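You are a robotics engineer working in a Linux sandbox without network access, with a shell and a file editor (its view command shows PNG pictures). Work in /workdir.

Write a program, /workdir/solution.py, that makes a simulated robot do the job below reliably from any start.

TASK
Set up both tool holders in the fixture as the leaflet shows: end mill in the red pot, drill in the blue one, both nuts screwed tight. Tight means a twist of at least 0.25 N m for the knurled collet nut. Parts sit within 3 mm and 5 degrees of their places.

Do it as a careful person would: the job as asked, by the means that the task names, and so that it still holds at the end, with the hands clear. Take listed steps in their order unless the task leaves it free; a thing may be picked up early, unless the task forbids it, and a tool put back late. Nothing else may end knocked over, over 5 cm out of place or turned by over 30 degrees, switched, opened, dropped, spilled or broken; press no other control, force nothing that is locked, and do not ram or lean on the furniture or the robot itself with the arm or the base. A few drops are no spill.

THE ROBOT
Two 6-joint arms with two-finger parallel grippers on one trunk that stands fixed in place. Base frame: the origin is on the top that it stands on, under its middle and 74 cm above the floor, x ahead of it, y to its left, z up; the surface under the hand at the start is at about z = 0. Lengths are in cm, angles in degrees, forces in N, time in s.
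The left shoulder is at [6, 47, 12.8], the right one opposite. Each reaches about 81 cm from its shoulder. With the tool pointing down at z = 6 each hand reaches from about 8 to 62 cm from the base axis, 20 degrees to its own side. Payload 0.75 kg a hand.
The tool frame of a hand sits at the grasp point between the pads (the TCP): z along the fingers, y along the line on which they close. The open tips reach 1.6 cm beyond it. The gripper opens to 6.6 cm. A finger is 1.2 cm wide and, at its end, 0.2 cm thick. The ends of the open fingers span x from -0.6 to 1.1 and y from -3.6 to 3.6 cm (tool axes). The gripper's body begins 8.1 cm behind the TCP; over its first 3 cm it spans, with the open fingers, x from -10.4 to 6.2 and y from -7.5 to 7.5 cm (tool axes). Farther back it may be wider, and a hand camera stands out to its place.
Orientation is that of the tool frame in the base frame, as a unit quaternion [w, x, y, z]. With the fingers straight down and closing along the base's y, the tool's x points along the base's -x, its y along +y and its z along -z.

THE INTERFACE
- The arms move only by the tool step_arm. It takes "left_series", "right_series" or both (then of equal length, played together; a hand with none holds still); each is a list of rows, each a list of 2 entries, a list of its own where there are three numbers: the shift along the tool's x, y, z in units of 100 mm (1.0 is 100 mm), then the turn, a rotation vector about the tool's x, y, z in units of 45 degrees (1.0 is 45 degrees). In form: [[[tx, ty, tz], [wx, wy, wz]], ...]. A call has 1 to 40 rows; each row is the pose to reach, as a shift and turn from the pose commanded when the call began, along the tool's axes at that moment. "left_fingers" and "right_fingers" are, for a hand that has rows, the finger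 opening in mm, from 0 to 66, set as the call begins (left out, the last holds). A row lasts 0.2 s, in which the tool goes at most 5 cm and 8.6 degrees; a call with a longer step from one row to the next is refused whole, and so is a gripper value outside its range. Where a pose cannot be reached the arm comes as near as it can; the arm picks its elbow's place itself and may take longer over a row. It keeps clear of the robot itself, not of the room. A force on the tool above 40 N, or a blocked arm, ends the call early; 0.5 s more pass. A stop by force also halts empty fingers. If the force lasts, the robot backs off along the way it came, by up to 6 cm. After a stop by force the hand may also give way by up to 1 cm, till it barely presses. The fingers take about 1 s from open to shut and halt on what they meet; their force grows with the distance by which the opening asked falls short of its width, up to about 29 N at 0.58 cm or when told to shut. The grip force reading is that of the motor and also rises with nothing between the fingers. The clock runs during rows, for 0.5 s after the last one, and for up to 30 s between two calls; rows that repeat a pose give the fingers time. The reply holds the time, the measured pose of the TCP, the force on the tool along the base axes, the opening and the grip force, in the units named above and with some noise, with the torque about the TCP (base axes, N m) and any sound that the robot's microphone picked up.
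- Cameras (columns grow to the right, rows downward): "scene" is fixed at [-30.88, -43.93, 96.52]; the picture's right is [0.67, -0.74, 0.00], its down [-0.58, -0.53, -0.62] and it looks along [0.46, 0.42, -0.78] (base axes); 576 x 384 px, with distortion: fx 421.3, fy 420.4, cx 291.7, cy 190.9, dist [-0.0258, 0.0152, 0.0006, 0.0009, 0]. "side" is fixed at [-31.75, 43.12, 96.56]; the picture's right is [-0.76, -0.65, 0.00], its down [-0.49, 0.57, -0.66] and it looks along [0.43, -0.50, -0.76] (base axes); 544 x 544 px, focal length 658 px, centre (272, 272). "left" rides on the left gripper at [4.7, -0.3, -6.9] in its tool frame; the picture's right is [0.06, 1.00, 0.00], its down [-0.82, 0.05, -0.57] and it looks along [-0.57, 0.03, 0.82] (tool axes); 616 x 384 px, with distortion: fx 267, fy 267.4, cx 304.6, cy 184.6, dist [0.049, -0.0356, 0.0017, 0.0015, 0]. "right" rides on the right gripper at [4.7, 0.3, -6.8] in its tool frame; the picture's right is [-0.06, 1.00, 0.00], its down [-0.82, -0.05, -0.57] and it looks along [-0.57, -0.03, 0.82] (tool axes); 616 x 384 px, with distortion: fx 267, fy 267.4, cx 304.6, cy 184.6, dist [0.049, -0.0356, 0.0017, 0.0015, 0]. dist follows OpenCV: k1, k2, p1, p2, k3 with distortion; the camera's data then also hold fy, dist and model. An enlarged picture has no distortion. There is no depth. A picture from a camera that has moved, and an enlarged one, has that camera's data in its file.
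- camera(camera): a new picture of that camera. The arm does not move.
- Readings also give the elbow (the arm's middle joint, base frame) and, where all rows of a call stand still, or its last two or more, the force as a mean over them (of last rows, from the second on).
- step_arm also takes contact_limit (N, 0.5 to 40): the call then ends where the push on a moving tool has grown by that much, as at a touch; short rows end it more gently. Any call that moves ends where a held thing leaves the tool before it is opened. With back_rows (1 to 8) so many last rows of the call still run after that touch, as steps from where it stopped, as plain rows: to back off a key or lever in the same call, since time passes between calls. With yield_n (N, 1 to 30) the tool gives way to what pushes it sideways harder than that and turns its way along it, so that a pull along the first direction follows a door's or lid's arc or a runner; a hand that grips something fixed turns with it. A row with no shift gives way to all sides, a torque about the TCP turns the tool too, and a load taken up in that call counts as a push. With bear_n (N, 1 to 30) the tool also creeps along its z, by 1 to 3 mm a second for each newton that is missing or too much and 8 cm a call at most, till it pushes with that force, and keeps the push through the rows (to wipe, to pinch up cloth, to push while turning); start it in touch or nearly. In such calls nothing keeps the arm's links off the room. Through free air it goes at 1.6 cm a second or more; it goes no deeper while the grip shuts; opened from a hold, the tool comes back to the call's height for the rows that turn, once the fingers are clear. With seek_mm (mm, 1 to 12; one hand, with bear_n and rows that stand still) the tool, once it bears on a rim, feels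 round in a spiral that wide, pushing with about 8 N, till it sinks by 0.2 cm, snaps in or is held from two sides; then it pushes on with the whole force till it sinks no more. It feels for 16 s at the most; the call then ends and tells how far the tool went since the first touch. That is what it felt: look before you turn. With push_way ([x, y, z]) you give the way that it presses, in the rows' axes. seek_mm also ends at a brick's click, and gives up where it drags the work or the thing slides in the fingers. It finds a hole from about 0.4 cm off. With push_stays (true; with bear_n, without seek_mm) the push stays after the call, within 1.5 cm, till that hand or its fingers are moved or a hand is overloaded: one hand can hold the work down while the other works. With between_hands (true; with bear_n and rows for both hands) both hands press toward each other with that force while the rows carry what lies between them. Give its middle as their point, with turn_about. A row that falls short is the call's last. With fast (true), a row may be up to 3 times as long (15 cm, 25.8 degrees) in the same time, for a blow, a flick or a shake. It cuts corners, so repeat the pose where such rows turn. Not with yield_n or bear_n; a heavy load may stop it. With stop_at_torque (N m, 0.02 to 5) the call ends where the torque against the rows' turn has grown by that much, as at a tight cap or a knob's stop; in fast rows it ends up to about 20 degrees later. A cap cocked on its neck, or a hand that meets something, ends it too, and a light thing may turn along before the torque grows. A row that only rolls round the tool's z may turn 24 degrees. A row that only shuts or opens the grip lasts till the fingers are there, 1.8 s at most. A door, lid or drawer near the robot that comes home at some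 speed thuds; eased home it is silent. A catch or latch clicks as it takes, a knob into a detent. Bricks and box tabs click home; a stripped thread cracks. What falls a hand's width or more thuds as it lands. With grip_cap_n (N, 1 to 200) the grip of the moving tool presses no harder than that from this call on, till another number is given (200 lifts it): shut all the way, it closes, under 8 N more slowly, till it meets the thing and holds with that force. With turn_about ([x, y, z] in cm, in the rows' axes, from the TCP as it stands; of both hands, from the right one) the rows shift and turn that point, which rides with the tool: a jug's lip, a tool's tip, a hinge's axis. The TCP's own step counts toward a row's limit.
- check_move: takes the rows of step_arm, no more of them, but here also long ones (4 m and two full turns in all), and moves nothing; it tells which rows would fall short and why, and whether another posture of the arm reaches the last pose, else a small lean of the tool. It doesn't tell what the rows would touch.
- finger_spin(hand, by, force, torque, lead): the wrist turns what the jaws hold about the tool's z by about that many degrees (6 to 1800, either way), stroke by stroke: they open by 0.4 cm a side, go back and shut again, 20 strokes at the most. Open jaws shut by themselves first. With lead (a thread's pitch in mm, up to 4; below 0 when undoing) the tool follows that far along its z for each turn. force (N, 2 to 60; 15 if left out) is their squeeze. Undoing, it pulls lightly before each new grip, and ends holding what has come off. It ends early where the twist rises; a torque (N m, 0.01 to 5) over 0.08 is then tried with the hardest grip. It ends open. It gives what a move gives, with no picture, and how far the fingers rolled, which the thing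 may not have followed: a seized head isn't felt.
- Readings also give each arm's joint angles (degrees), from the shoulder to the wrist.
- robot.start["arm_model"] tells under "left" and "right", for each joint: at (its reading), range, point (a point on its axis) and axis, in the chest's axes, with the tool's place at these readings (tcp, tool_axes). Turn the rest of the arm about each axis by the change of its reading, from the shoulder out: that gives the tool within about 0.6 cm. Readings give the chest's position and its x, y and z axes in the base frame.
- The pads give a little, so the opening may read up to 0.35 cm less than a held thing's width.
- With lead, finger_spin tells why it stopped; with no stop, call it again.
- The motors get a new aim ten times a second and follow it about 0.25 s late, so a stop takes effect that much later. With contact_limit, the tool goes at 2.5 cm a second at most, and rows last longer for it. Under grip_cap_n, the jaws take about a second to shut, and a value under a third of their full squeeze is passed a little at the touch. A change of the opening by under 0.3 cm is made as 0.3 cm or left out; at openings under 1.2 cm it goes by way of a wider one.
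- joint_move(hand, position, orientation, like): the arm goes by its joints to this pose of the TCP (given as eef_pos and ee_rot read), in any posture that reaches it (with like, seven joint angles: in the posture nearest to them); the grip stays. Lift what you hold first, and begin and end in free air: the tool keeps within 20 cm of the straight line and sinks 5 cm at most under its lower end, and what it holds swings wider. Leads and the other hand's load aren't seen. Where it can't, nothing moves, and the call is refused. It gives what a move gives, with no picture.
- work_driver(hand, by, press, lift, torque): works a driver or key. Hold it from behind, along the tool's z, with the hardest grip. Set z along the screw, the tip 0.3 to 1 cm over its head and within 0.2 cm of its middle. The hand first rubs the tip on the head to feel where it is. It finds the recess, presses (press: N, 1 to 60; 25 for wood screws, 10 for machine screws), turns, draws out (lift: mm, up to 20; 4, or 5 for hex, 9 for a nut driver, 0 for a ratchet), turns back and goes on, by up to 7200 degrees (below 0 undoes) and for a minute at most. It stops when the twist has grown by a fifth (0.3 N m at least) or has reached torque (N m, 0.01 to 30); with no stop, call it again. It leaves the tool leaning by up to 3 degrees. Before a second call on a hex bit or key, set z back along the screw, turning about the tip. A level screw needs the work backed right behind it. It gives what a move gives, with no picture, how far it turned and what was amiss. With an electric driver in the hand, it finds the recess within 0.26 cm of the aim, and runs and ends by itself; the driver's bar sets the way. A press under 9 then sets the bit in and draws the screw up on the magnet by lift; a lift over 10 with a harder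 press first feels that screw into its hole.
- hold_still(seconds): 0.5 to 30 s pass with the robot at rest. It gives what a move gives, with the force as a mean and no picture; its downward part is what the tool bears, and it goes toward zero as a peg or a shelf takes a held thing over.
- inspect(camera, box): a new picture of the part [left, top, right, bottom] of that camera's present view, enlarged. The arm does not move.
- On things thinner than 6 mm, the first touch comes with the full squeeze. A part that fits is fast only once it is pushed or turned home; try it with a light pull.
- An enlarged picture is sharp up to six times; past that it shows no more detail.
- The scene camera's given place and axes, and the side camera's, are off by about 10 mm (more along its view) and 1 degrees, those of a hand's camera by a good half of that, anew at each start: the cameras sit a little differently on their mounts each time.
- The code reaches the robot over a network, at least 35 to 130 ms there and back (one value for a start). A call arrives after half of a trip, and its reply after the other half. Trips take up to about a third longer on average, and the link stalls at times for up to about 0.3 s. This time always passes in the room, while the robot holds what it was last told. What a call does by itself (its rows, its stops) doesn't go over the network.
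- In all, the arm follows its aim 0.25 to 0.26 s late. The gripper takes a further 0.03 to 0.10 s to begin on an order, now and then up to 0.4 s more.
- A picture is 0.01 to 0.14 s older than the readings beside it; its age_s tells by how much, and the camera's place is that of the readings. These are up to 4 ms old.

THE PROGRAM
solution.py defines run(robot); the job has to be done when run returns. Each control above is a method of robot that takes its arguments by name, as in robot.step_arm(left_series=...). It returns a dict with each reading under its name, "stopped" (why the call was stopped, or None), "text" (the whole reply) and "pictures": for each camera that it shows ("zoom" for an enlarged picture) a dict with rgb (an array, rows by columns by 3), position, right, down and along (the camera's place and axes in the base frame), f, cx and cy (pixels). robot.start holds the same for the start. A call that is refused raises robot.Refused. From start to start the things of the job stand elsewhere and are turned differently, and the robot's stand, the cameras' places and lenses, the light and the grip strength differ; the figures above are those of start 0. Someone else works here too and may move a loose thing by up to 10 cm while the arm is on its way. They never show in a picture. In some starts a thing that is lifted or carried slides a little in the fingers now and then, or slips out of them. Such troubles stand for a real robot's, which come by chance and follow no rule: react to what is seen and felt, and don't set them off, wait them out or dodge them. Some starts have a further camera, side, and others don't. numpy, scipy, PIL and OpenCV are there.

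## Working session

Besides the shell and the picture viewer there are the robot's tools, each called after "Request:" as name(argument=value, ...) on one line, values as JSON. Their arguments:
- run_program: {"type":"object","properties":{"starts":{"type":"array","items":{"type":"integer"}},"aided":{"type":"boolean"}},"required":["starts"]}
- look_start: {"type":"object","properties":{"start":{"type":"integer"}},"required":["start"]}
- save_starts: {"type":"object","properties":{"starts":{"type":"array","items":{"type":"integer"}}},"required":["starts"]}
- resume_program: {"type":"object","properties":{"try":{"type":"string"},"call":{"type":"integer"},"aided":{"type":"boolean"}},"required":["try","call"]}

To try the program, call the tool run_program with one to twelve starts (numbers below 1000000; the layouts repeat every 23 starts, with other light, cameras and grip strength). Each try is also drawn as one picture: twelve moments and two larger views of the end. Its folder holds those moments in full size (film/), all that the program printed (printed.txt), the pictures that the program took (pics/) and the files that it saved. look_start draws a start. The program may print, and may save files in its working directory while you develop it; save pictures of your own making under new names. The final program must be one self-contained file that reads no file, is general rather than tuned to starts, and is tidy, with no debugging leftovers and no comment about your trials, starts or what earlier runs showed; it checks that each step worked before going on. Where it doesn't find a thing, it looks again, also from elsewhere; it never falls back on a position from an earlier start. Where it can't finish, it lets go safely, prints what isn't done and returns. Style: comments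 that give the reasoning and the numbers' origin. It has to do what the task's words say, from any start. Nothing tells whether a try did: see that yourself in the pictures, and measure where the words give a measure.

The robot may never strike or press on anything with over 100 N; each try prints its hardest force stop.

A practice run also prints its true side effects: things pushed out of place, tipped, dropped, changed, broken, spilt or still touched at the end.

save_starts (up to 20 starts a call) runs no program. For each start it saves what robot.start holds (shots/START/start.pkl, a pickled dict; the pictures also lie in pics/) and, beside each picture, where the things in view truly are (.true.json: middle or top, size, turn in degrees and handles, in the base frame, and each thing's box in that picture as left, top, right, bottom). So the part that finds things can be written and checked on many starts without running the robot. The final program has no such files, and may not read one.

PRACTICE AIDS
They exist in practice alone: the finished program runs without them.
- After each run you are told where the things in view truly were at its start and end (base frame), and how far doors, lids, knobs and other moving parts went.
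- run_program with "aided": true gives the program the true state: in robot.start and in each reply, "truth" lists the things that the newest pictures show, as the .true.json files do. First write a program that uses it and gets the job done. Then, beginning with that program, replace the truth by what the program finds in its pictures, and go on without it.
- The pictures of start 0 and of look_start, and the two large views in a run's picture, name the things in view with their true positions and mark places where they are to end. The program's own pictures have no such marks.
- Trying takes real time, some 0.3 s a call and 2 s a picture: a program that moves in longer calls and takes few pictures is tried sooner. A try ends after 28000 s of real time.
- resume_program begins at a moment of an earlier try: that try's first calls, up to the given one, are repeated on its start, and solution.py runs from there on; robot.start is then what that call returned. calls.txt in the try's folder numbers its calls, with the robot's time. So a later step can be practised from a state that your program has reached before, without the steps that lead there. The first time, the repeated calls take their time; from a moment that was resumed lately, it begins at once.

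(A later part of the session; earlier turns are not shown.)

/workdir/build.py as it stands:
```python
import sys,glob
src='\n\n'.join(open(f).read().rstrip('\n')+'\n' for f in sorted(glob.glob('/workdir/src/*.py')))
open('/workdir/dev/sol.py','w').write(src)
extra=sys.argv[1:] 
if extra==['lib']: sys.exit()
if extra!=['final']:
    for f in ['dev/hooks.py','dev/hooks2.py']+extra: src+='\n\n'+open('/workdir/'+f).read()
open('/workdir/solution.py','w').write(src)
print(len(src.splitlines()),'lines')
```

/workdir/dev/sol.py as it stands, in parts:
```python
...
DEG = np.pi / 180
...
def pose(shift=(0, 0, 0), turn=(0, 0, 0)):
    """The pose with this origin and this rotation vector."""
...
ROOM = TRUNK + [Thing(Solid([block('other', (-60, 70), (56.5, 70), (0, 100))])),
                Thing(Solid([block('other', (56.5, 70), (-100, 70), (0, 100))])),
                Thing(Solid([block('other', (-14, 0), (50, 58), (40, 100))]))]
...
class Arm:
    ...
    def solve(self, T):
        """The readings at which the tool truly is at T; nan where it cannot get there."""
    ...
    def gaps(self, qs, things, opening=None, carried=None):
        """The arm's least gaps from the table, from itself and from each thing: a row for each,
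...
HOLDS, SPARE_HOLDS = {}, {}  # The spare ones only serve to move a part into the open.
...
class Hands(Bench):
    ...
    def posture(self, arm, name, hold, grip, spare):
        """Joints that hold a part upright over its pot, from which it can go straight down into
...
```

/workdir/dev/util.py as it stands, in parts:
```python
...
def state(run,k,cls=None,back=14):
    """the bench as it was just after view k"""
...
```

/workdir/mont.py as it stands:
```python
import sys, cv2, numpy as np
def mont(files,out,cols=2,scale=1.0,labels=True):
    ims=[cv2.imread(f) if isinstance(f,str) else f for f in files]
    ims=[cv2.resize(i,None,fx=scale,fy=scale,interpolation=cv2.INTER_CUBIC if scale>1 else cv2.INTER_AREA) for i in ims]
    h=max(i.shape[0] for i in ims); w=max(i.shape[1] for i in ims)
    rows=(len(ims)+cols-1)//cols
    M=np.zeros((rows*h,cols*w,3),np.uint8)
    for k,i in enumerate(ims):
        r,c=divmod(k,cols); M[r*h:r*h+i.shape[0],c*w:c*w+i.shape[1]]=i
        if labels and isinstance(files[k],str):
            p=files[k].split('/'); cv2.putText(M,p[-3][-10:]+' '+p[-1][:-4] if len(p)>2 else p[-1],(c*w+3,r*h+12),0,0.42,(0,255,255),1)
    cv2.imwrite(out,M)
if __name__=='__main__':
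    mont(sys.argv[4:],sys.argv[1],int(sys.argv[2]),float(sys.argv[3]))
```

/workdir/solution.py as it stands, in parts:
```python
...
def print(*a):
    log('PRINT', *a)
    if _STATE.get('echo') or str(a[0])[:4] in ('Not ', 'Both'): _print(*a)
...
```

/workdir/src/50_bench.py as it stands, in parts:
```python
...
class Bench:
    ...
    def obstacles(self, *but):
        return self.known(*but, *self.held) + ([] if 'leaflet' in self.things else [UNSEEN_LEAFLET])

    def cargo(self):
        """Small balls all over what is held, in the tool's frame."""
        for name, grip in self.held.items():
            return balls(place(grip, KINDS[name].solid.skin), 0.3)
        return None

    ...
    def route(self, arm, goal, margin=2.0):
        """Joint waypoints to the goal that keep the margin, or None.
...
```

```bash
cd /workdir; cat src/20_solids.py; sed -n 272,292p src/40_arm.py
```

```text
# ---------------------------------------------------------------------------------------------
# Solids. One description serves to predict pictures, to fit edges and to keep clear.
# ---------------------------------------------------------------------------------------------

# How each surface looks next to the table top, which cancels a camera's gain and colour cast:
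# mean and spread of log(red/green), log(blue/green) and log brightness, less the table's.
PAINTS = {
    'table': ((0.00, 0.00, -0.05), (0.04, 0.03, 0.28)),
    'steel': ((0.24, 0.09, 0.30), (0.05, 0.04, 0.45)),
    'mirror': ((0.22, 0.05, -0.05), (0.10, 0.07, 0.35)),  # upright steel, showing what is below
    'black': ((0.24, 0.11, -0.75), (0.06, 0.05, 0.38)),
    'cream': ((0.31, -0.05, 0.35), (0.03, 0.03, 0.35)),
    'red': ((1.05, -0.02, -0.55), (0.35, 0.08, 0.38)),
    'blue': ((-0.20, 0.55, -0.50), (0.26, 0.20, 0.35)),
    'gold': ((0.42, -0.72, -0.45), (0.10, 0.30, 0.55)),
    'violet': ((0.30, 0.20, -0.60), (0.06, 0.07, 0.42)),
    # The last three may show any colour in places: the leaflet has pictures of the parts on it.
    'paper': ((0.27, 0.06, 0.40), (0.03, 0.03, 0.35)),
    'bore': ((0.26, 0.07, -0.50), (0.06, 0.10, 0.60)),
    'other': ((0.22, 0.08, -0.20), (0.15, 0.15, 0.80)),
}
PAINT = {name: i for i, name in enumerate(PAINTS)}


def line_points(a, b, step):
    """Rows of point and direction along a straight edge."""
    count = int(np.clip(np.linalg.norm(b - a) / step, 1, 30))
    along = (np.arange(count)[:, None] + 0.5) / count
    return np.c_[a + along * (b - a), np.tile(unit(b - a), (count, 1))]


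class Hull:
    """The convex hull of some corners."""
    cone = (0, 0, 1e3, 0)

    def __init__(self, paint, corners):
        self.paint = paint
        self.corners = np.array(corners, float)
        self.planes = np.unique(ConvexHull(self.corners).equations.round(6), axis=0)

    def creases(self, step):
        on = np.abs(self.corners @ self.planes[:, :3].T + self.planes[:, 3]) < 1e-3
        return [line_points(self.corners[i], self.corners[j], step)
                for i in range(len(on)) for j in range(i) if (on[i] & on[j]).sum() > 1]

    def limbs(self, eye, step):
        return []


def block(paint, xs, ys, zs):
    return Hull(paint, grid(xs, ys, zs))


class Drum:
    """An upright cone or cylinder from (z, radius) low to high, perhaps cut off by a plane."""

    def __init__(self, paint, low, high, x=0.0, y=0.0, cut=None, rims=(True, True)):
        self.paint, self.ends, self.rims = paint, (low, high), rims
        slope = (high[1] - low[1]) / (high[0] - low[0])
        self.cone = (x, y, low[1] - slope * low[0], slope)
        self.planes = np.array([(0, 0, -1, low[0]), (0, 0, 1, -high[0])] + ([cut] if cut else []))
        self.corners = np.vstack([grid((x - r, x + r), (y - r, y + r), (z,)) for z, r in self.ends])

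    def rim(self, end, angles):
        z, r = self.ends[end]
        c, s = np.cos(angles), np.sin(angles)
        return np.c_[self.cone[0] + r * c, self.cone[1] + r * s, 0 * c + z, -s, c, 0 * c]

    def uncut(self, rows):
        return rows[(rows[:, :3] @ self.planes[:, :3].T + self.planes[:, 3] < 1e-6).all(1)]

    def creases(self, step):
        counts = [max(int(2 * np.pi * r / step), 8) for z, r in self.ends]
        rows = [self.uncut(self.rim(end, np.arange(n) * 2 * np.pi / n))
                for end, n in enumerate(counts) if self.rims[end]]
        if len(self.planes) > 2 and rows:
            cut = self.planes[2]
            angles = heading(cut) + np.arccos(-cut[3] / self.ends[0][1]) * np.array([1, -1])
            (a, b), (c, d) = self.rim(0, angles)[:, :3], self.rim(1, angles)[:, :3]
            rows += [line_points(*ends, step / 2) for ends in ((a, b), (c, d), (a, c), (b, d))]
        return rows

    def limbs(self, eye, step):
        """The two lines where rays from the eye graze the mantle."""
        x, y, radius, slope = self.cone
        off = eye - (x, y, 0)
        cosine = (radius + slope * eye[2]) / (np.hypot(off[0], off[1]) + 1e-9)
        if abs(cosine) >= 1 or self.ends[1][0] - self.ends[0][0] < step / 2:
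            return []
        angles = heading(off) + np.arccos(cosine) * np.array([1, -1])
        return [self.uncut(line_points(a[:3], b[:3], step))
                for a, b in zip(self.rim(0, angles), self.rim(1, angles))]


def lathe(paint, profile, **more):
    """Drums along a profile of (z, radius) corners."""
    return [Drum(paint, a, b, rims=(i == 0 or profile[i - 1][0] == a[0], True), **more)
            for i, (a, b) in enumerate(zip(profile, profile[1:])) if b[0] > a[0]]


def mouth(paint, z, radius, **more):
    """The opening of a bore, which for the eye is a disc on the face."""
    return Drum(paint, (z - 0.004, radius), (z + 0.004, radius), rims=(False, True), **more)


def sphere_points(count):
    i = np.arange(count) + 0.5
    z, angle = 1 - 2 * i / count, i * np.pi * (3 - 5 ** 0.5)
    return np.c_[np.sqrt(1 - z * z) * np.cos(angle), np.sqrt(1 - z * z) * np.sin(angle), z]


def some(points, count):
    return points[RNG.permutation(len(points))[:count]]


BEARINGS = sphere_points(160)  # 16 degrees apart: a solid looks much the same within that.


class Solid:
    """A union of convex pieces; step is the spacing of the points along its edges."""

    def __init__(self, pieces, step=0.5):
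        self.pieces, self.step = pieces, step
        sides = max(len(p.planes) for p in pieces)
        planes = np.array([np.resize(p.planes, (sides, 4)) for p in pieces])
        self.normals = planes[..., :3].transpose(1, 2, 0)
        self.offsets = planes[..., 3].T[:, None]
        self.cones = np.array([p.cone for p in pieces], float).T
        self.paints = np.array([PAINT[p.paint] for p in pieces])
        corners = np.vstack([p.corners for p in pieces])
        self.low, self.high = corners.min(0), corners.max(0)
        self.middle = (self.low + self.high) / 2
        self.radius = np.linalg.norm(self.high - self.middle)

    def gap(self, points):
        """Distance from the surface, below 0 inside; it errs on the small side off corners.
        Beyond 7 cm (an arm's thickness and its margin), the distance from the bounding box will do."""
        gaps = np.linalg.norm(points - np.clip(points, self.low, self.high), axis=-1)
        near = gaps < 7
        P = points[near]
        x, y, radius, slope = self.cones
        mantle = np.hypot(P[:, :1] - x, P[:, 1:2] - y) - radius - slope * P[:, 2:]
        faces = (P @ self.normals + self.offsets).max(0)
        exact = np.maximum(faces, mantle / np.hypot(1, slope)).min(1)
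        gaps[near] = np.where(gaps[near] > 0, np.maximum(exact, gaps[near]), exact)
        return gaps

    def cast(self, eye, rays, shrink=0.0):
        """Distance to the first hit along each unit ray (inf for none), and the paint there."""
        depth, paint = np.full(len(rays), np.inf), np.zeros(len(rays), int)
        off = self.middle - eye
        near = off @ off - np.maximum(rays @ off, 0) ** 2 < self.radius ** 2
        D = rays[near]
        rate = D @ self.normals + 1e-12
        t = -((eye @ self.normals)[:, None] + self.offsets + shrink) / rate
        enter = np.where(rate < 0, t, -np.inf).max(0)
        leave = np.where(rate > 0, t, np.inf).min(0)
        x, y, radius, slope = self.cones
        x, y, radius = eye[0] - x, eye[1] - y, radius + slope * eye[2] - shrink
        widen = slope * D[:, 2:]
        a = D[:, :1] ** 2 + D[:, 1:2] ** 2 - widen ** 2 + 1e-12
        b = x * D[:, :1] + y * D[:, 1:2] - radius * widen
        square = b * b - a * (x * x + y * y - radius ** 2)
        root = np.sqrt(np.maximum(square, 0))
        enter = np.maximum(enter, np.where((a > 0) | (widen > 0), (-b - root) / a, -np.inf))
        leave = np.minimum(leave, np.where((a > 0) | (widen < 0), (-b + root) / a, np.inf))
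        enter[(enter >= leave) | (leave < 0)] = np.inf
        depth[near], paint[near] = enter.min(1), self.paints[enter.argmin(1)]
        return depth, paint

    @cached_property
    def creases(self):
        return np.vstack([rows for p in self.pieces for rows in p.creases(self.step)])

    def hides(self, eye, points):
        reach = np.linalg.norm(points - eye, axis=1)
        return self.cast(eye, unit(points - eye), shrink=0.012)[0] < reach

    def outline(self, eye):
        """Rows of point and direction on the edges that are seen from the eye."""
        limbs = [rows for p in self.pieces for rows in p.limbs(eye, self.step)]
        rows = np.vstack([self.creases] + limbs)
        return rows[~self.hides(eye, rows[:, :3])]

    @cached_property
    def glimpses(self):
        """From each bearing: 64 surface points, their paints, 64 edge rows and the area shown."""
        out = []
        for bearing in BEARINGS:
            eye = self.middle + bearing * max(20, 3 * self.radius)
            side = unit(np.cross(bearing, Z if abs(bearing[2]) < 0.99 else X))
            axes = np.array([side, np.cross(bearing, side)])
            spread = (grid(*zip(self.low, self.high)) - self.middle) @ axes.T
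            size = spread.max(0) * 1.1
            rays = unit(self.middle + (grid(*[np.linspace(-1, 1, 24)] * 2) * size) @ axes - eye)
            depth, paint = self.cast(eye, rays)
            hit = np.flatnonzero(depth < np.inf)
            pick = np.resize(RNG.permutation(hit), 64)
            edges = self.outline(eye)
            out.append((eye + rays[pick] * depth[pick, None], paint[pick],
                        edges[np.resize(RNG.permutation(len(edges)), 64)],
                        size.prod() * len(hit)))
        points, paints, edges, area = map(np.array, zip(*out))
        return points, paints, edges, area / area.mean()

    @cached_property
    def skin(self):
        """Some 250 points all over the surface."""
        return np.vstack([some(self.creases[:, :3], 90), self.glimpses[0][:, 0]])


class Thing:
    """A solid at a pose in the world. berth is the extra room that the arms must leave it."""

    def __init__(self, solid, T=np.eye(4), berth=0.0):
        self.solid, self.T, self.berth = solid, T, berth

    @property
    def middle(self):
        return place(self.T, self.solid.middle)

    def gap(self, points):
        return self.solid.gap(place(inverse(self.T), points))

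    def cast(self, eye, rays):
        back = inverse(self.T)
        return self.solid.cast(place(back, eye), rotate(back, rays))

    def hides(self, eye, points):
        back = inverse(self.T)
        return self.solid.hides(place(back, eye), place(back, points))
        return done

    def line(self, goal, start=None):
        """Joint waypoints along which the tool goes straight to the goal; nan where it cannot."""
        start = self.tool if start is None else start
        step = untwist(inverse(start) @ goal)
        count = 1 + int(max(np.linalg.norm(step[:3]) / 1.0, np.linalg.norm(step[3:]) / (4 * DEG)))
        return self.solve(start @ twist(np.linspace(0, 1, count + 1)[1:, None] * step))

    def slack(self, way):
        """How far the aims have to go, each its way, before the joints begin to follow."""
        lacking = way * (self.q + self.lead(self.q, way) - self.aim)
        return np.maximum(lacking, 0.1 * DEG) * ((way != 0) & (way != self.way))

    def nudge(self, by):
        """Move the joints a little. The slack is only roughly known, so each nudge takes up half."""
        before, way = self.q, np.sign(by)
        done = self.send(np.tile(self.aim + by + way * self.slack(way) / 2, (2, 1)))
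        self.way = np.where(way == 0, self.way, way * (way * (self.q - before) > 0.04 * DEG))
        return done
```

```bash
cd /workdir; python3 build.py final; awk 'length>110' solution.py | wc -l; python3 -m pyflakes solution.py 2>/dev/null | head; grep -n -i -E "open\(|pickle|debug|trial[^s]|start [0-9]|\brun [0-9]" solution.py | head; python3 -c "import solution; print('ok')"; cp solution.py final_v2.py
```

```text
2480 lines
0
ok
```

Request:
run_program(starts=[200,201,202,203,204,205])

```text
start 200: the program ran to its end; ended at 960 s after 424 calls; force stops 0; side effects: none; picture: runs/045_start200/film.png
truly, at the start (base frame, cm): tightening fixture middle [13.0, -4.0, 5.0], turned -90.0 degrees; tool holder middle [7.7, 26.8, 2.1], turned -169.0 degrees; red collet middle [6.8, -21.4, 2.5], turned -90.0 degrees; end mill middle [19.8, -21.3, 4.9], turned -90.0 degrees; tool holder middle [18.2, 5.8, 2.9], turned -143.0 degrees; blue collet middle [6.8, -28.4, 2.5], turned -90.0 degrees; twist drill middle [19.8, -28.3, 4.9], turned -90.0 degrees; knurled collet nut middle [13.4, -21.3, 3.3], turned -90.0 degrees; knurled collet nut middle [13.4, -28.3, 3.3], turned -90.0 degrees; tool set leaflet middle [41.5, -12.7, 13.3], turned -99.0 degrees; collet board middle [13.0, -24.8, 1.2], turned -90.0 degrees
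truly, at the end (base frame, cm): tightening fixture middle [13.0, -4.0, 5.0], turned -90.0 degrees; tool holder middle [13.0, 0.5, 8.4], turned -91.0 degrees; red collet middle [13.0, 0.5, 14.3], turned -91.0 degrees; end mill middle [13.0, 0.5, 15.5], turned -77.0 degrees; tool holder middle [13.0, -8.5, 8.4], turned -91.0 degrees; blue collet middle [13.0, -8.5, 14.3], turned -98.0 degrees; twist drill middle [13.0, -8.5, 15.5], turned -65.0 degrees; knurled collet nut middle [13.0, 0.5, 15.0], turned -49.0 degrees; knurled collet nut middle [13.0, -8.5, 15.0], turned -101.0 degrees; tool set leaflet middle [41.5, -12.7, 13.3], turned -99.0 degrees; collet board middle [13.0, -24.8, 1.2], turned -90.0 degrees
the nut for the blue pot holds 0.53 N m by the reading
the fixture is not to be seen where it was
the nut for the red pot holds 0.51 N m by the reading
Both tool holders are set up.

start 201: the program ran to its end; ended at 944 s after 405 calls; force stops 0; side effects: none; picture: runs/045_start201/film.png
truly, at the start (base frame, cm): tightening fixture middle [13.0, -4.0, 5.0], turned -90.0 degrees; tool holder middle [0.4, 29.8, 2.1], turned -148.0 degrees; red collet middle [27.3, -32.9, 1.7], turned 156.0 degrees; end mill middle [18.8, -20.7, 4.9], turned -75.0 degrees; tool holder middle [27.9, 22.9, 2.1], turned -50.0 degrees; blue collet middle [8.1, -30.9, 2.5], turned -75.0 degrees; twist drill middle [20.6, -27.4, 4.9], turned -75.0 degrees; knurled collet nut middle [12.6, -22.4, 3.3], turned -75.0 degrees; knurled collet nut middle [14.5, -29.1, 3.3], turned -75.0 degrees; collet board middle [13.2, -25.9, 1.2], turned -75.0 degrees
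truly, at the end (base frame, cm): tightening fixture middle [13.0, -4.0, 5.0], turned -90.0 degrees; tool holder middle [13.0, -8.5, 8.4], turned -91.0 degrees; red collet middle [13.0, 0.5, 14.3], turned -155.0 degrees; end mill middle [13.0, 0.5, 15.5], turned -65.0 degrees; tool holder middle [13.0, 0.5, 8.4], turned 89.0 degrees; twist drill middle [13.0, -8.5, 15.5], turned -39.0 degrees; knurled collet nut middle [13.0, -8.5, 15.0], turned -85.0 degrees; knurled collet nut middle [13.0, 0.5, 15.0], turned -72.0 degrees; collet board middle [13.2, -25.9, 1.2], turned -75.0 degrees
no clear way for the left arm
no clear way for the left arm
no clear way for the left arm
no clear way for the left arm
no clear way for the left arm
the nut for the blue pot holds 0.49 N m by the reading
the nut for the red pot holds 0.50 N m by the reading
Both tool holders are set up.

start 202: the program ran to its end; ended at 850 s after 377 calls; force stops 0; side effects: none; picture: runs/045_start202/film.png
truly, at the start (base frame, cm): tightening fixture middle [13.0, -4.0, 5.0], turned -90.0 degrees; tool holder middle [18.5, 20.7, 2.5], turned -95.0 degrees; red collet middle [12.5, -33.0, 1.7], turned -90.0 degrees; end mill middle [22.6, -20.8, 4.9], turned -94.0 degrees; tool holder middle [29.4, 5.6, 2.3], turned 36.0 degrees; blue collet middle [9.1, -26.9, 2.5], turned -94.0 degrees; twist drill middle [22.1, -27.8, 4.9], turned -94.0 degrees; knurled collet nut middle [16.2, -20.4, 3.3], turned -94.0 degrees; knurled collet nut middle [15.7, -27.3, 3.3], turned -94.0 degrees; collet board middle [15.6, -23.8, 1.2], turned -94.0 degrees; tool set leaflet middle [44.5, -13.8, 13.3], turned -91.0 degrees; taper stand middle [17.6, 15.1, 4.3], turned -79.0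 degrees
truly, at the end (base frame, cm): tightening fixture middle [13.0, -4.0, 5.0], turned -90.0 degrees; tool holder middle [13.0, -8.5, 8.4], turned -91.0 degrees; red collet middle [13.0, 0.5, 14.3], turned 91.0 degrees; end mill middle [13.0, 0.5, 15.5], turned -68.0 degrees; tool holder middle [13.0, 0.5, 8.4], turned -91.0 degrees; blue collet middle [13.0, -8.5, 14.3], turned -93.0 degrees; twist drill middle [13.0, -8.5, 15.5], turned -54.0 degrees; knurled collet nut middle [13.0, 0.5, 15.0], turned -66.0 degrees; knurled collet nut middle [13.0, -8.5, 15.0], turned -81.0 degrees; tool set leaflet middle [44.5, -13.8, 13.3], turned -91.0 degrees; collet board middle [15.6, -23.8, 1.2], turned -94.0 degrees
the fixture is not to be seen where it was
the nut for the blue pot holds 0.52 N m by the reading
the nut for the red pot holds 0.49 N m by the reading
Both tool holders are set up.

start 203: the program ran to its end; ended at 954 s after 435 calls; force stops 0; side effects: none; picture: runs/045_start203/film.png
truly, at the start (base frame, cm): tightening fixture middle [13.0, -4.0, 5.0], turned -90.0 degrees; tool holder middle [7.9, 9.6, 2.2], turned 63.0 degrees; red collet middle [8.5, -19.9, 2.5], turned -98.0 degrees; end mill middle [21.4, -21.8, 4.9], turned -98.0 degrees; tool holder middle [9.7, 26.6, 2.1], turned -12.0 degrees; blue collet middle [7.5, -26.8, 2.5], turned -98.0 degrees; twist drill middle [20.3, -28.7, 4.9], turned -98.0 degrees; knurled collet nut middle [15.0, -20.9, 3.3], turned -98.0 degrees; knurled collet nut middle [14.0, -27.8, 3.3], turned -98.0 degrees; collet board middle [14.1, -24.3, 1.2], turned -98.0 degrees; tool set leaflet middle [42.7, 0.7, 13.3], turned -97.0 degrees
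truly, at the end (base frame, cm): tightening fixture middle [13.0, -4.0, 5.0], turned -90.0 degrees; tool holder middle [13.0, 0.5, 8.4], turned -91.0 degrees; red collet middle [13.0, 0.5, 14.3], turned -152.0 degrees; end mill middle [13.0, 0.5, 15.5], turned -80.0 degrees; tool holder middle [13.0, -8.5, 8.4], turned 89.0 degrees; blue collet middle [13.0, -8.5, 14.3], turned -106.0 degrees; twist drill middle [13.0, -8.5, 15.5], turned -55.0 degrees; knurled collet nut middle [13.0, 0.5, 15.0], turned -61.0 degrees; knurled collet nut middle [13.0, -8.5, 15.0], turned -96.0 degrees; collet board middle [14.1, -24.3, 1.2], turned -98.0 degrees
the drill did not go in
the nut for the blue pot holds 0.49 N m by the reading
the nut for the red pot holds 0.49 N m by the reading
Both tool holders are set up.

start 204: the program ran to its end; ended at 920 s after 438 calls; force stops 0; side effects: none; picture: runs/045_start204/film.png
truly, at the start (base frame, cm): tightening fixture middle [17.2, -3.5, 5.0], turned 67.0 degrees; tool holder middle [4.8, 25.8, 2.3], turned 51.0 degrees; red collet middle [11.8, -20.7, 2.5], turned -99.0 degrees; end mill middle [24.6, -22.6, 4.9], turned -99.0 degrees; tool holder middle [19.2, 20.9, 2.6], turned -95.0 degrees; blue collet middle [10.7, -27.6, 2.5], turned -99.0 degrees; twist drill middle [23.6, -29.5, 4.9], turned -99.0 degrees; knurled collet nut middle [18.3, -21.7, 3.3], turned -99.0 degrees; knurled collet nut middle [17.3, -28.6, 3.3], turned -99.0 degrees; collet board middle [17.4, -25.1, 1.2], turned -99.0 degrees; tool set leaflet middle [45.2, -5.3, 13.3], turned -94.0 degrees
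truly, at the end (base frame, cm): tightening fixture middle [17.2, -3.5, 5.0], turned 67.0 degrees; tool holder middle [18.9, 0.7, 8.4], turned -114.0 degrees; red collet middle [15.4, -7.6, 14.3], turned -101.0 degrees; end mill middle [15.4, -7.6, 15.5], turned -74.0 degrees; tool holder middle [15.4, -7.6, 8.4], turned -114.0 degrees; blue collet middle [18.9, 0.7, 14.3], turned -107.0 degrees; twist drill middle [18.9, 0.7, 15.5], turned -78.0 degrees; knurled collet nut middle [15.4, -7.6, 15.0], turned -97.0 degrees; knurled collet nut middle [18.9, 0.7, 15.0], turned -109.0 degrees; collet board middle [17.4, -25.1, 1.2], turned -99.0 degrees; tool set leaflet middle [45.2, -5.3, 13.3], turned -94.0 degrees
the drill did not go in
the nut for the red pot holds 0.49 N m by the reading
the nut for the blue pot holds 0.48 N m by the reading
Both tool holders are set up.

start 205: the program ran to its end; ended at 946 s after 425 calls; force stops 0; side effects: none; picture: runs/045_start205/film.png
truly, at the start (base frame, cm): tightening fixture middle [17.0, -4.0, 5.0], turned 102.0 degrees; tool holder middle [11.7, 7.2, 2.3], turned -88.0 degrees; red collet middle [28.1, -24.4, 1.7], turned 116.0 degrees; end mill middle [22.4, -23.8, 4.9], turned -91.0 degrees; tool holder middle [31.4, 17.9, 2.1], turned 175.0 degrees; blue collet middle [9.3, -30.5, 2.5], turned -91.0 degrees; twist drill middle [22.3, -30.8, 4.9], turned -91.0 degrees; knurled collet nut middle [16.0, -23.6, 3.3], turned -91.0 degrees; knurled collet nut middle [15.9, -30.6, 3.3], turned -91.0 degrees; collet board middle [15.6, -27.1, 1.2], turned -91.0 degrees; taper stand middle [18.2, 19.7, 4.3], turned -87.0 degrees
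truly, at the end (base frame, cm): tightening fixture middle [17.0, -4.0, 5.0], turned 102.0 degrees; tool holder middle [16.1, 0.4, 8.4], turned -80.0 degrees; red collet middle [17.9, -8.4, 14.3], turned 140.0 degrees; end mill middle [17.9, -8.4, 15.5], turned -75.0 degrees; tool holder middle [17.9, -8.4, 8.4], turned 100.0 degrees; blue collet middle [16.1, 0.4, 14.3], turned -36.0 degrees; twist drill middle [16.1, 0.4, 15.5], turned -71.0 degrees; knurled collet nut middle [17.9, -8.4, 15.0], turned -91.0 degrees; knurled collet nut middle [16.1, 0.4, 15.0], turned -143.0 degrees; collet board middle [15.6, -27.1, 1.2], turned -91.0 degrees; taper stand middle [18.2, 19.7, 4.3], turned -87.0 degrees
the left arm was stopped (stopped in row 6 (left hand): the held thing left the tool; the commanded pose is now the measured one)
the holder for the blue pot slipped out of the fingers
the drill did not go in
the drill has not gone in straight
the nut for the red pot holds 0.49 N m by the reading
the nut for the blue pot holds 0.51 N m by the reading
Both tool holders are set up.
```

View /workdir/runs/045_start201/film.png

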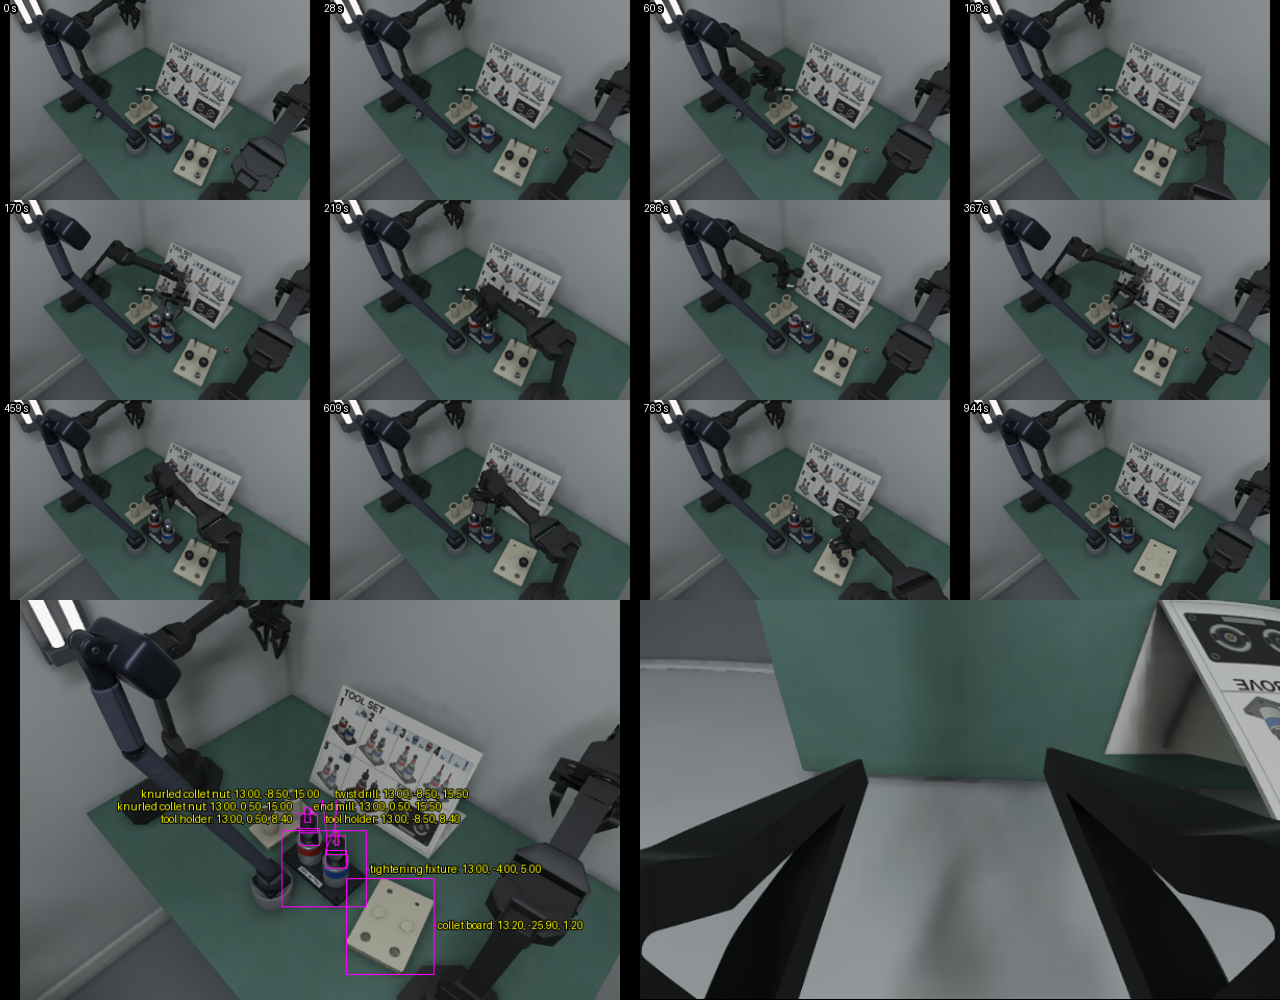

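```bash
cd /workdir; sed -n 1,140p runs/045_start201/calls.txt | cut -c1-110 | awk 'NR>25' | head -120; ls runs/045_start201/pics | tr '\n' ' ' | sed 's/[0-9]*_[a-z]*.json//g' | cut -c1-1500
```

```text
26 81.1 s camera
27 96.8 s step_arm
28 100.3 s step_arm
29 100.3 s camera
30 107.8 s step_arm
31 107.9 s camera
32 122.9 s step_arm
33 122.9 s camera
34 147.2 s step_arm
35 155.5 s step_arm
36 155.5 s camera
37 158.1 s step_arm
38 159.1 s step_arm
39 160.8 s step_arm
40 162.5 s step_arm
41 162.6 s camera
42 170.3 s step_arm
43 170.4 s camera
44 173.6 s step_arm
45 173.7 s camera
46 178.5 s step_arm
47 181.2 s step_arm
48 181.3 s camera
49 183.2 s step_arm
50 184.2 s step_arm
51 186.4 s step_arm
52 193.1 s step_arm
53 198.5 s step_arm
54 198.6 s camera
55 202.5 s step_arm
56 202.5 s camera
57 207.1 s step_arm
58 207.1 s camera
59 210.1 s step_arm
60 211.3 s step_arm
61 216.7 s step_arm
62 216.7 s camera
63 217.8 s step_arm
64 219.3 s step_arm
65 220.3 s step_arm
66 221.3 s step_arm
67 222.2 s step_arm
68 223.2 s step_arm
69 224.2 s step_arm
70 225.2 s step_arm
71 226.9 s step_arm
72 228.2 s step_arm
73 229.2 s step_arm
74 231.3 s step_arm
75 234.1 s step_arm
76 234.2 s camera
77 238.1 s step_arm
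78 238.1 s camera
79 246.0 s step_arm
80 254.2 s step_arm
81 254.2 s camera
82 266.1 s step_arm
83 266.2 s camera
84 268.7 s step_arm
85 269.7 s step_arm
86 271.4 s step_arm
87 273.1 s step_arm
88 273.2 s camera
89 279.5 s step_arm
90 279.5 s camera
91 285.7 s step_arm
92 285.7 s camera
93 291.5 s step_arm
94 291.5 s camera
95 296.1 s step_arm
96 296.2 s camera
97 305.3 s step_arm
98 305.4 s camera
99 309.1 s step_arm
100 310.4 s step_arm
101 311.8 s step_arm
102 313.1 s step_arm
103 315.2 s step_arm
104 316.2 s step_arm
105 318.4 s step_arm
106 322.3 s step_arm
107 322.4 s camera
108 325.7 s step_arm
109 325.7 s camera
110 331.0 s step_arm
111 331.0 s camera
112 333.7 s step_arm
113 335.3 s step_arm
114 337.1 s step_arm
115 337.1 s camera
116 348.4 s step_arm
117 354.1 s step_arm
118 354.1 s camera
119 359.0 s step_arm
120 361.6 s step_arm
121 361.6 s camera
122 364.1 s step_arm
123 365.3 s step_arm
124 367.5 s step_arm
125 375.4 s step_arm
126 381.1 s step_arm
127 381.2 s camera
128 385.7 s step_arm
129 385.7 s camera
130 390.8 s step_arm
131 390.8 s camera
132 393.9 s step_arm
133 394.9 s step_arm
134 396.1 s step_arm
135 402.9 s step_arm
136 402.9 s camera
137 404.0 s step_arm
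138 405.5 s step_arm
139 406.5 s step_arm
140 407.5 s step_arm
 000_left.png  000_right.png  000_scene.png  000_side.png  004_right.png  007_right.png  009_right.png  012_right.png  016_left.png  019_left.png  022_left.png  025_left.png  028_left.png  031_left.png  034_left.png  037_left.png  041_right.png  044_right.png  047_right.png  052_left.png  057_left.png  060_left.png  062_left.png  066_left.png  073_right.png  075_right.png  078_right.png  082_right.png  098_right.png  100_right.png  104_left.png  107_left.png  112_left.png  114_left.png  117_left.png  119_left.png  121_left.png  124_left.png  134_left.png  136_left.png  138_left.png  142_left.png  146_left.png  149_left.png  156_right.png  158_right.png  161_right.png  166_right.png  184_right.png  186_right.png  189_right.png  194_right.png  196_right.png  198_right.png  202_right.png  208_right.png  210_right.png  212_right.png  217_right.png  219_right.png  222_right.png  227_right.png  232_right.png  234_right.png  236_right.png  242_right.png  244_right.png  246_right.png  251_right.png  256_right.png  258_right.png  261_right.png  265_right.png  267_right.png  269_right.png  273_right.png  278_right.png  280_right.png  283_right.png  288_right.png  290_right.png  292_right.png  295_right.png  300_right.png  302_right.png  305_right.png  366_right.png  368_right.png  371_right.png  375_right.png  377_right.png  379_right.png  388_right.png  393_right.png  395_right.png  398_right.png  447_right.png  449_right.png 
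```

```bash
cd /workdir; python3 build.py lib; python3 mont.py v/a.png 3 0.7 runs/045_start201/pics/{107,112,121,134,210,236}_*.png >/dev/null; cd dev; grep -E "choose|\] (measure|look)" ../runs/044_start155/log.txt | sed -n '/red., .holder/,$p' | head -7 | cut -c1-170; cat > t83.py <<'E'
from util import *
def prep(run,k):
    h,R=state(run,k,Job); r=R['views'][k]; h.held=dict(r['held']); (n,g),=h.held.items(); a=getattr(h,r['side'])
    for m,T in r['after'].items(): h.things[m].T=T
    return h,a,n,g
if __name__=='__main__':
  for run,k in [x.split(':') for x in sys.argv[1:]]:
    h,a,n,g=prep(run,int(k)); hold=HOLDS[n][0]
    q=h.posture(a,n,hold,g,0.3)[0]; print(run,n,(a.q/DEG).round(),(q/DEG).round())
    O=h.obstacles(); names=['table','self']+[m for m in h.things if m not in h.held]+['room%d'%i for i in range(len(ROOM))]
    for qq in (a.q,q): print({m:round(float(x),1) for m,x in zip(names,a.gaps(qq[None],O,carried=h.cargo())[:,0]) if x<4})
    rises=a.solve(pose(np.outer((3,6,10,15,20),Z))@a.tool); print((rises/DEG).round())
    for qq in rises[np.isfinite(rises[:,0])]: print({m:round(float(x),1) for m,x in zip(names,a.gaps(qq[None],O,carried=h.cargo())[:,0]) if x<3})
    for m in (2,1):
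        res=[]
        for i in range(4):
            t=time.time(); p=h.route(a,q,m); res.append((None if p is None else len(p),round(time.time()-t,1)))
        print(m,res)
E
python3 t83.py 043_start153:32
```

```text
[ 81  248.3 c   99] choose ('red', 'holder') True None
[ 81  248.3 c   99] choose ('red', 'holder') False left (8.2, 4.6, 1.0) open 6.6 foot [8.55 0.   0.6 ] slant 90.0 side 0.0
[ 84  264.7 c  102] look 28 left tcp [27.17 25.08  9.63] q [ -43.   -3.  120.   -6.   65. -168.] anch False (0.0, 0, 0.0)
[ 89  272.0 c  102] look 29 left tcp [26.21 24.81  5.25] q [ -44.   -0.  126.   -6.   54. -168.] anch False (0.0, 0, 0.0)
[ 89  272.0 c  102] measure foot [ 8.68 -0.07  0.38] slant 90.0 side 0.5 | [31.44 17.88  4.93] tilt 90.3 alike 1* w 4.52 TRUE d [ 0.17 -0.01  0.11] tilt 90
[ 91  278.3 c  103] look 30 left tcp [37.72 37.68  9.24] q [-17.   0. 116.   1.  63. -83.] anch False (0.0, 0, 0.0)
[ 91  278.3 c  104] measure foot [ 8.68 -0.06  0.47] slant 88.4 side 0.5 | [34.25 29.73  8.82] tilt 88.7 alike 1* w 4.46 TRUE d [ 0.28 -0.04  0.24] tilt 87
043_start153 ('red', 'holder') [ -58.   -1.  146.   72.   52. -126.] [ -72.    3.  101.  -32.   48. -117.]
{'table': 2.2, 'leaflet': 3.5, 'room5': 2.6, 'room11': 3.3}
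{'fixture': 1.2}
[[ -58.   -7.  144.   67.   56. -117.]
 [ -58.  -12.  142.   63.   59. -109.]
 [ -58.  -18.  138.   59.   64. -100.]
 [ -59.  -22.  131.   56.   71.  -90.]
 [ -59.  -25.  123.   54.   78.  -82.]]
{'room9': 2.9, 'room11': 0.5}
{'room9': 0.6, 'room11': -1.0}
{'room9': -1.7, 'room11': -2.5}
{'room9': -3.6, 'room11': -2.7}
{'room9': -4.6, 'room11': -2.9}
2 [(None, 2.1), (None, 1.9), (None, 1.9), (None, 2.0)]
1 [(5, 1.8), (6, 1.3), (4, 1.9), (6, 1.0)]
```

View /workdir/v/a.png

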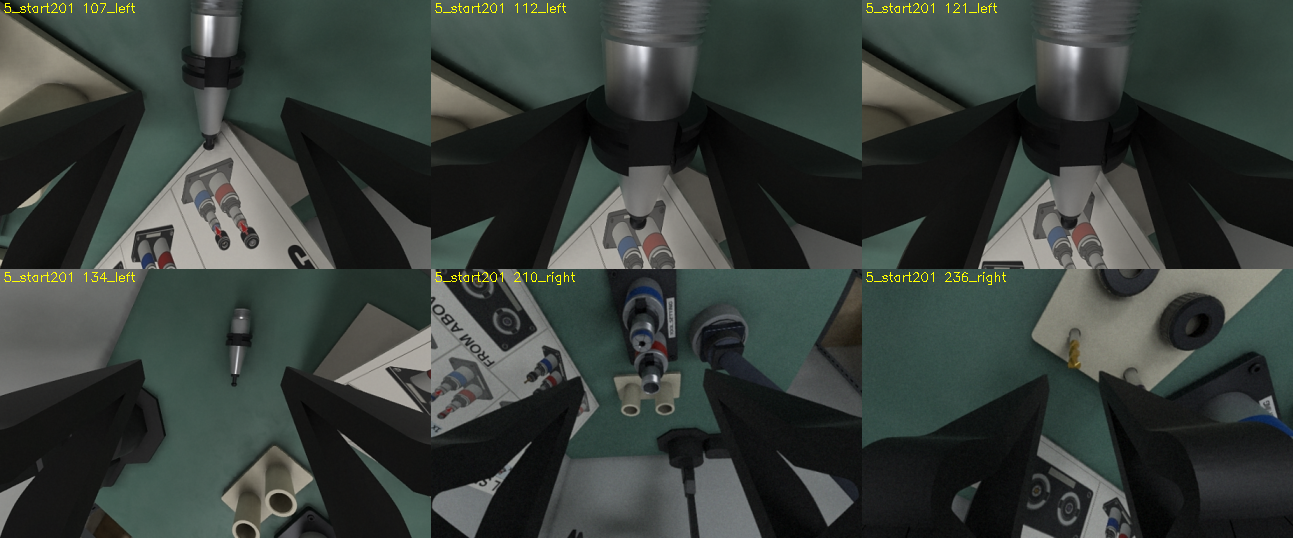

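```bash
cd /workdir; cmp solution.py final_v2.py && echo same; wc -l solution.py; grep -n "def join_trees" -A70 src/50_bench* | head -150
```

```text
same
2480 solution.py
76:def join_trees(trees, clear):
77-    """Grow two lists of paths, each from one end of a move, toward random postures till they meet."""
78-    ends = np.array([tree[0][0] for tree in trees])
79-    low = np.maximum(ends.min(0) - np.array([20, 25, 40, 40, 40, 60]) * DEG, LOWEST)
80-    high = np.minimum(ends.max(0) + np.array([20, 25, 40, 40, 40, 60]) * DEG, HIGHEST)
81-    low[4] = max(low[4], 15 * DEG)
82-
83-    def nearest(tree, q):
84-        return tree[effort(np.array([path[-1] for path in tree]), q).argmin()]
85-
86-    for turn in range(600):
87-        target = RNG.uniform(low, high)
88-        branch = nearest(trees[turn % 2], target)
89-        q = branch[-1] + (target - branch[-1]) * min(1, 0.7 / effort(branch[-1], target))
90-        if clear(branch[-1], q):
91-            trees[turn % 2].append(branch + [q])
92-            a, b = (nearest(tree, q) for tree in trees)
93-            if clear(a[-1], b[-1]):
94-                return np.array(a + b[::-1])
95-    return None
96-
97-
98-def shortened(path, clear):
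99-    """The path with random corners cut."""
100-    for _ in range(30):
101-        i, j = np.sort(RNG.integers(len(path) - 1, size=2))
102-        a, b = (path[k] + RNG.choice([0, 0.5, 1]) * (path[k + 1] - path[k]) for k in (i, j))
103-        cut = np.vstack([path[:i + 1], a, b, path[j + 1:]])
104-        if duration(cut) < duration(path) - 0.05 and clear(a, b):
105-            path = cut[np.r_[True, effort(cut[:-1], cut[1:]) > 1e-9]]
106-    return path
107-
108-
109-class Bench:
110-    """things are the places of all that is found, views the pictures that still hold good,
111-    and held is the name of what is in a hand, with its pose in the tool's frame."""
112-
113-    def __init__(self, robot):
114-        self.left, self.right = Arm(robot, 'left'), Arm(robot, 'right')
115-        self.things, self.views, self.held, self.active = {}, [], {}, self.left
116-
117-    def known(self, *but):
118-        return [thing for name, thing in self.things.items() if name not in but] + ROOM
119-
120-    def obstacles(self, *but):
121-        return self.known(*but, *self.held) + ([] if 'leaflet' in self.things else [UNSEEN_LEAFLET])
122-
123-    def cargo(self):
124-        """Small balls all over what is held, in the tool's frame."""
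125-        for name, grip in self.held.items():
126-            return balls(place(grip, KINDS[name].solid.skin), 0.3)
127-        return None
128-
129-    # -- getting about ------------------------------------------------------------------------
130-
131-    def route(self, arm, goal, margin=2.0):
132-        """Joint waypoints to the goal that keep the margin, or None.
133-
134-        The margin allows for the sag and lag of a moving arm. Over an end that is itself nearer
135-        to something, the path need only not come nearer still."""
136-        ends = np.array([arm.q, goal])
137-        tools = arm.tool_at(ends, arm.load)
138-        rules = [(things, cargo, slope, arm.clearance(ends, things, carried=cargo) - 0.3)
139-                 for things, cargo, slope in ((LITTER, None, 1.0), (self.obstacles(), self.cargo(), 0.15))]
140-
141-        def clear(a, b):
142-            qs = np.linspace(a, b, 3 + int(effort(a, b) / 0.1))
143-            away = np.linalg.norm(arm.tool_at(qs, arm.load)[:, None, :2, 3] - tools[:, :2, 3], axis=2)
144-            return all((arm.clearance(qs[k::3], things, carried=cargo)
145-                        >= np.minimum(margin, (gaps + slope * away[k::3]).min(1))).all()
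146-                       for k in range(3) for things, cargo, slope, gaps in rules)
```

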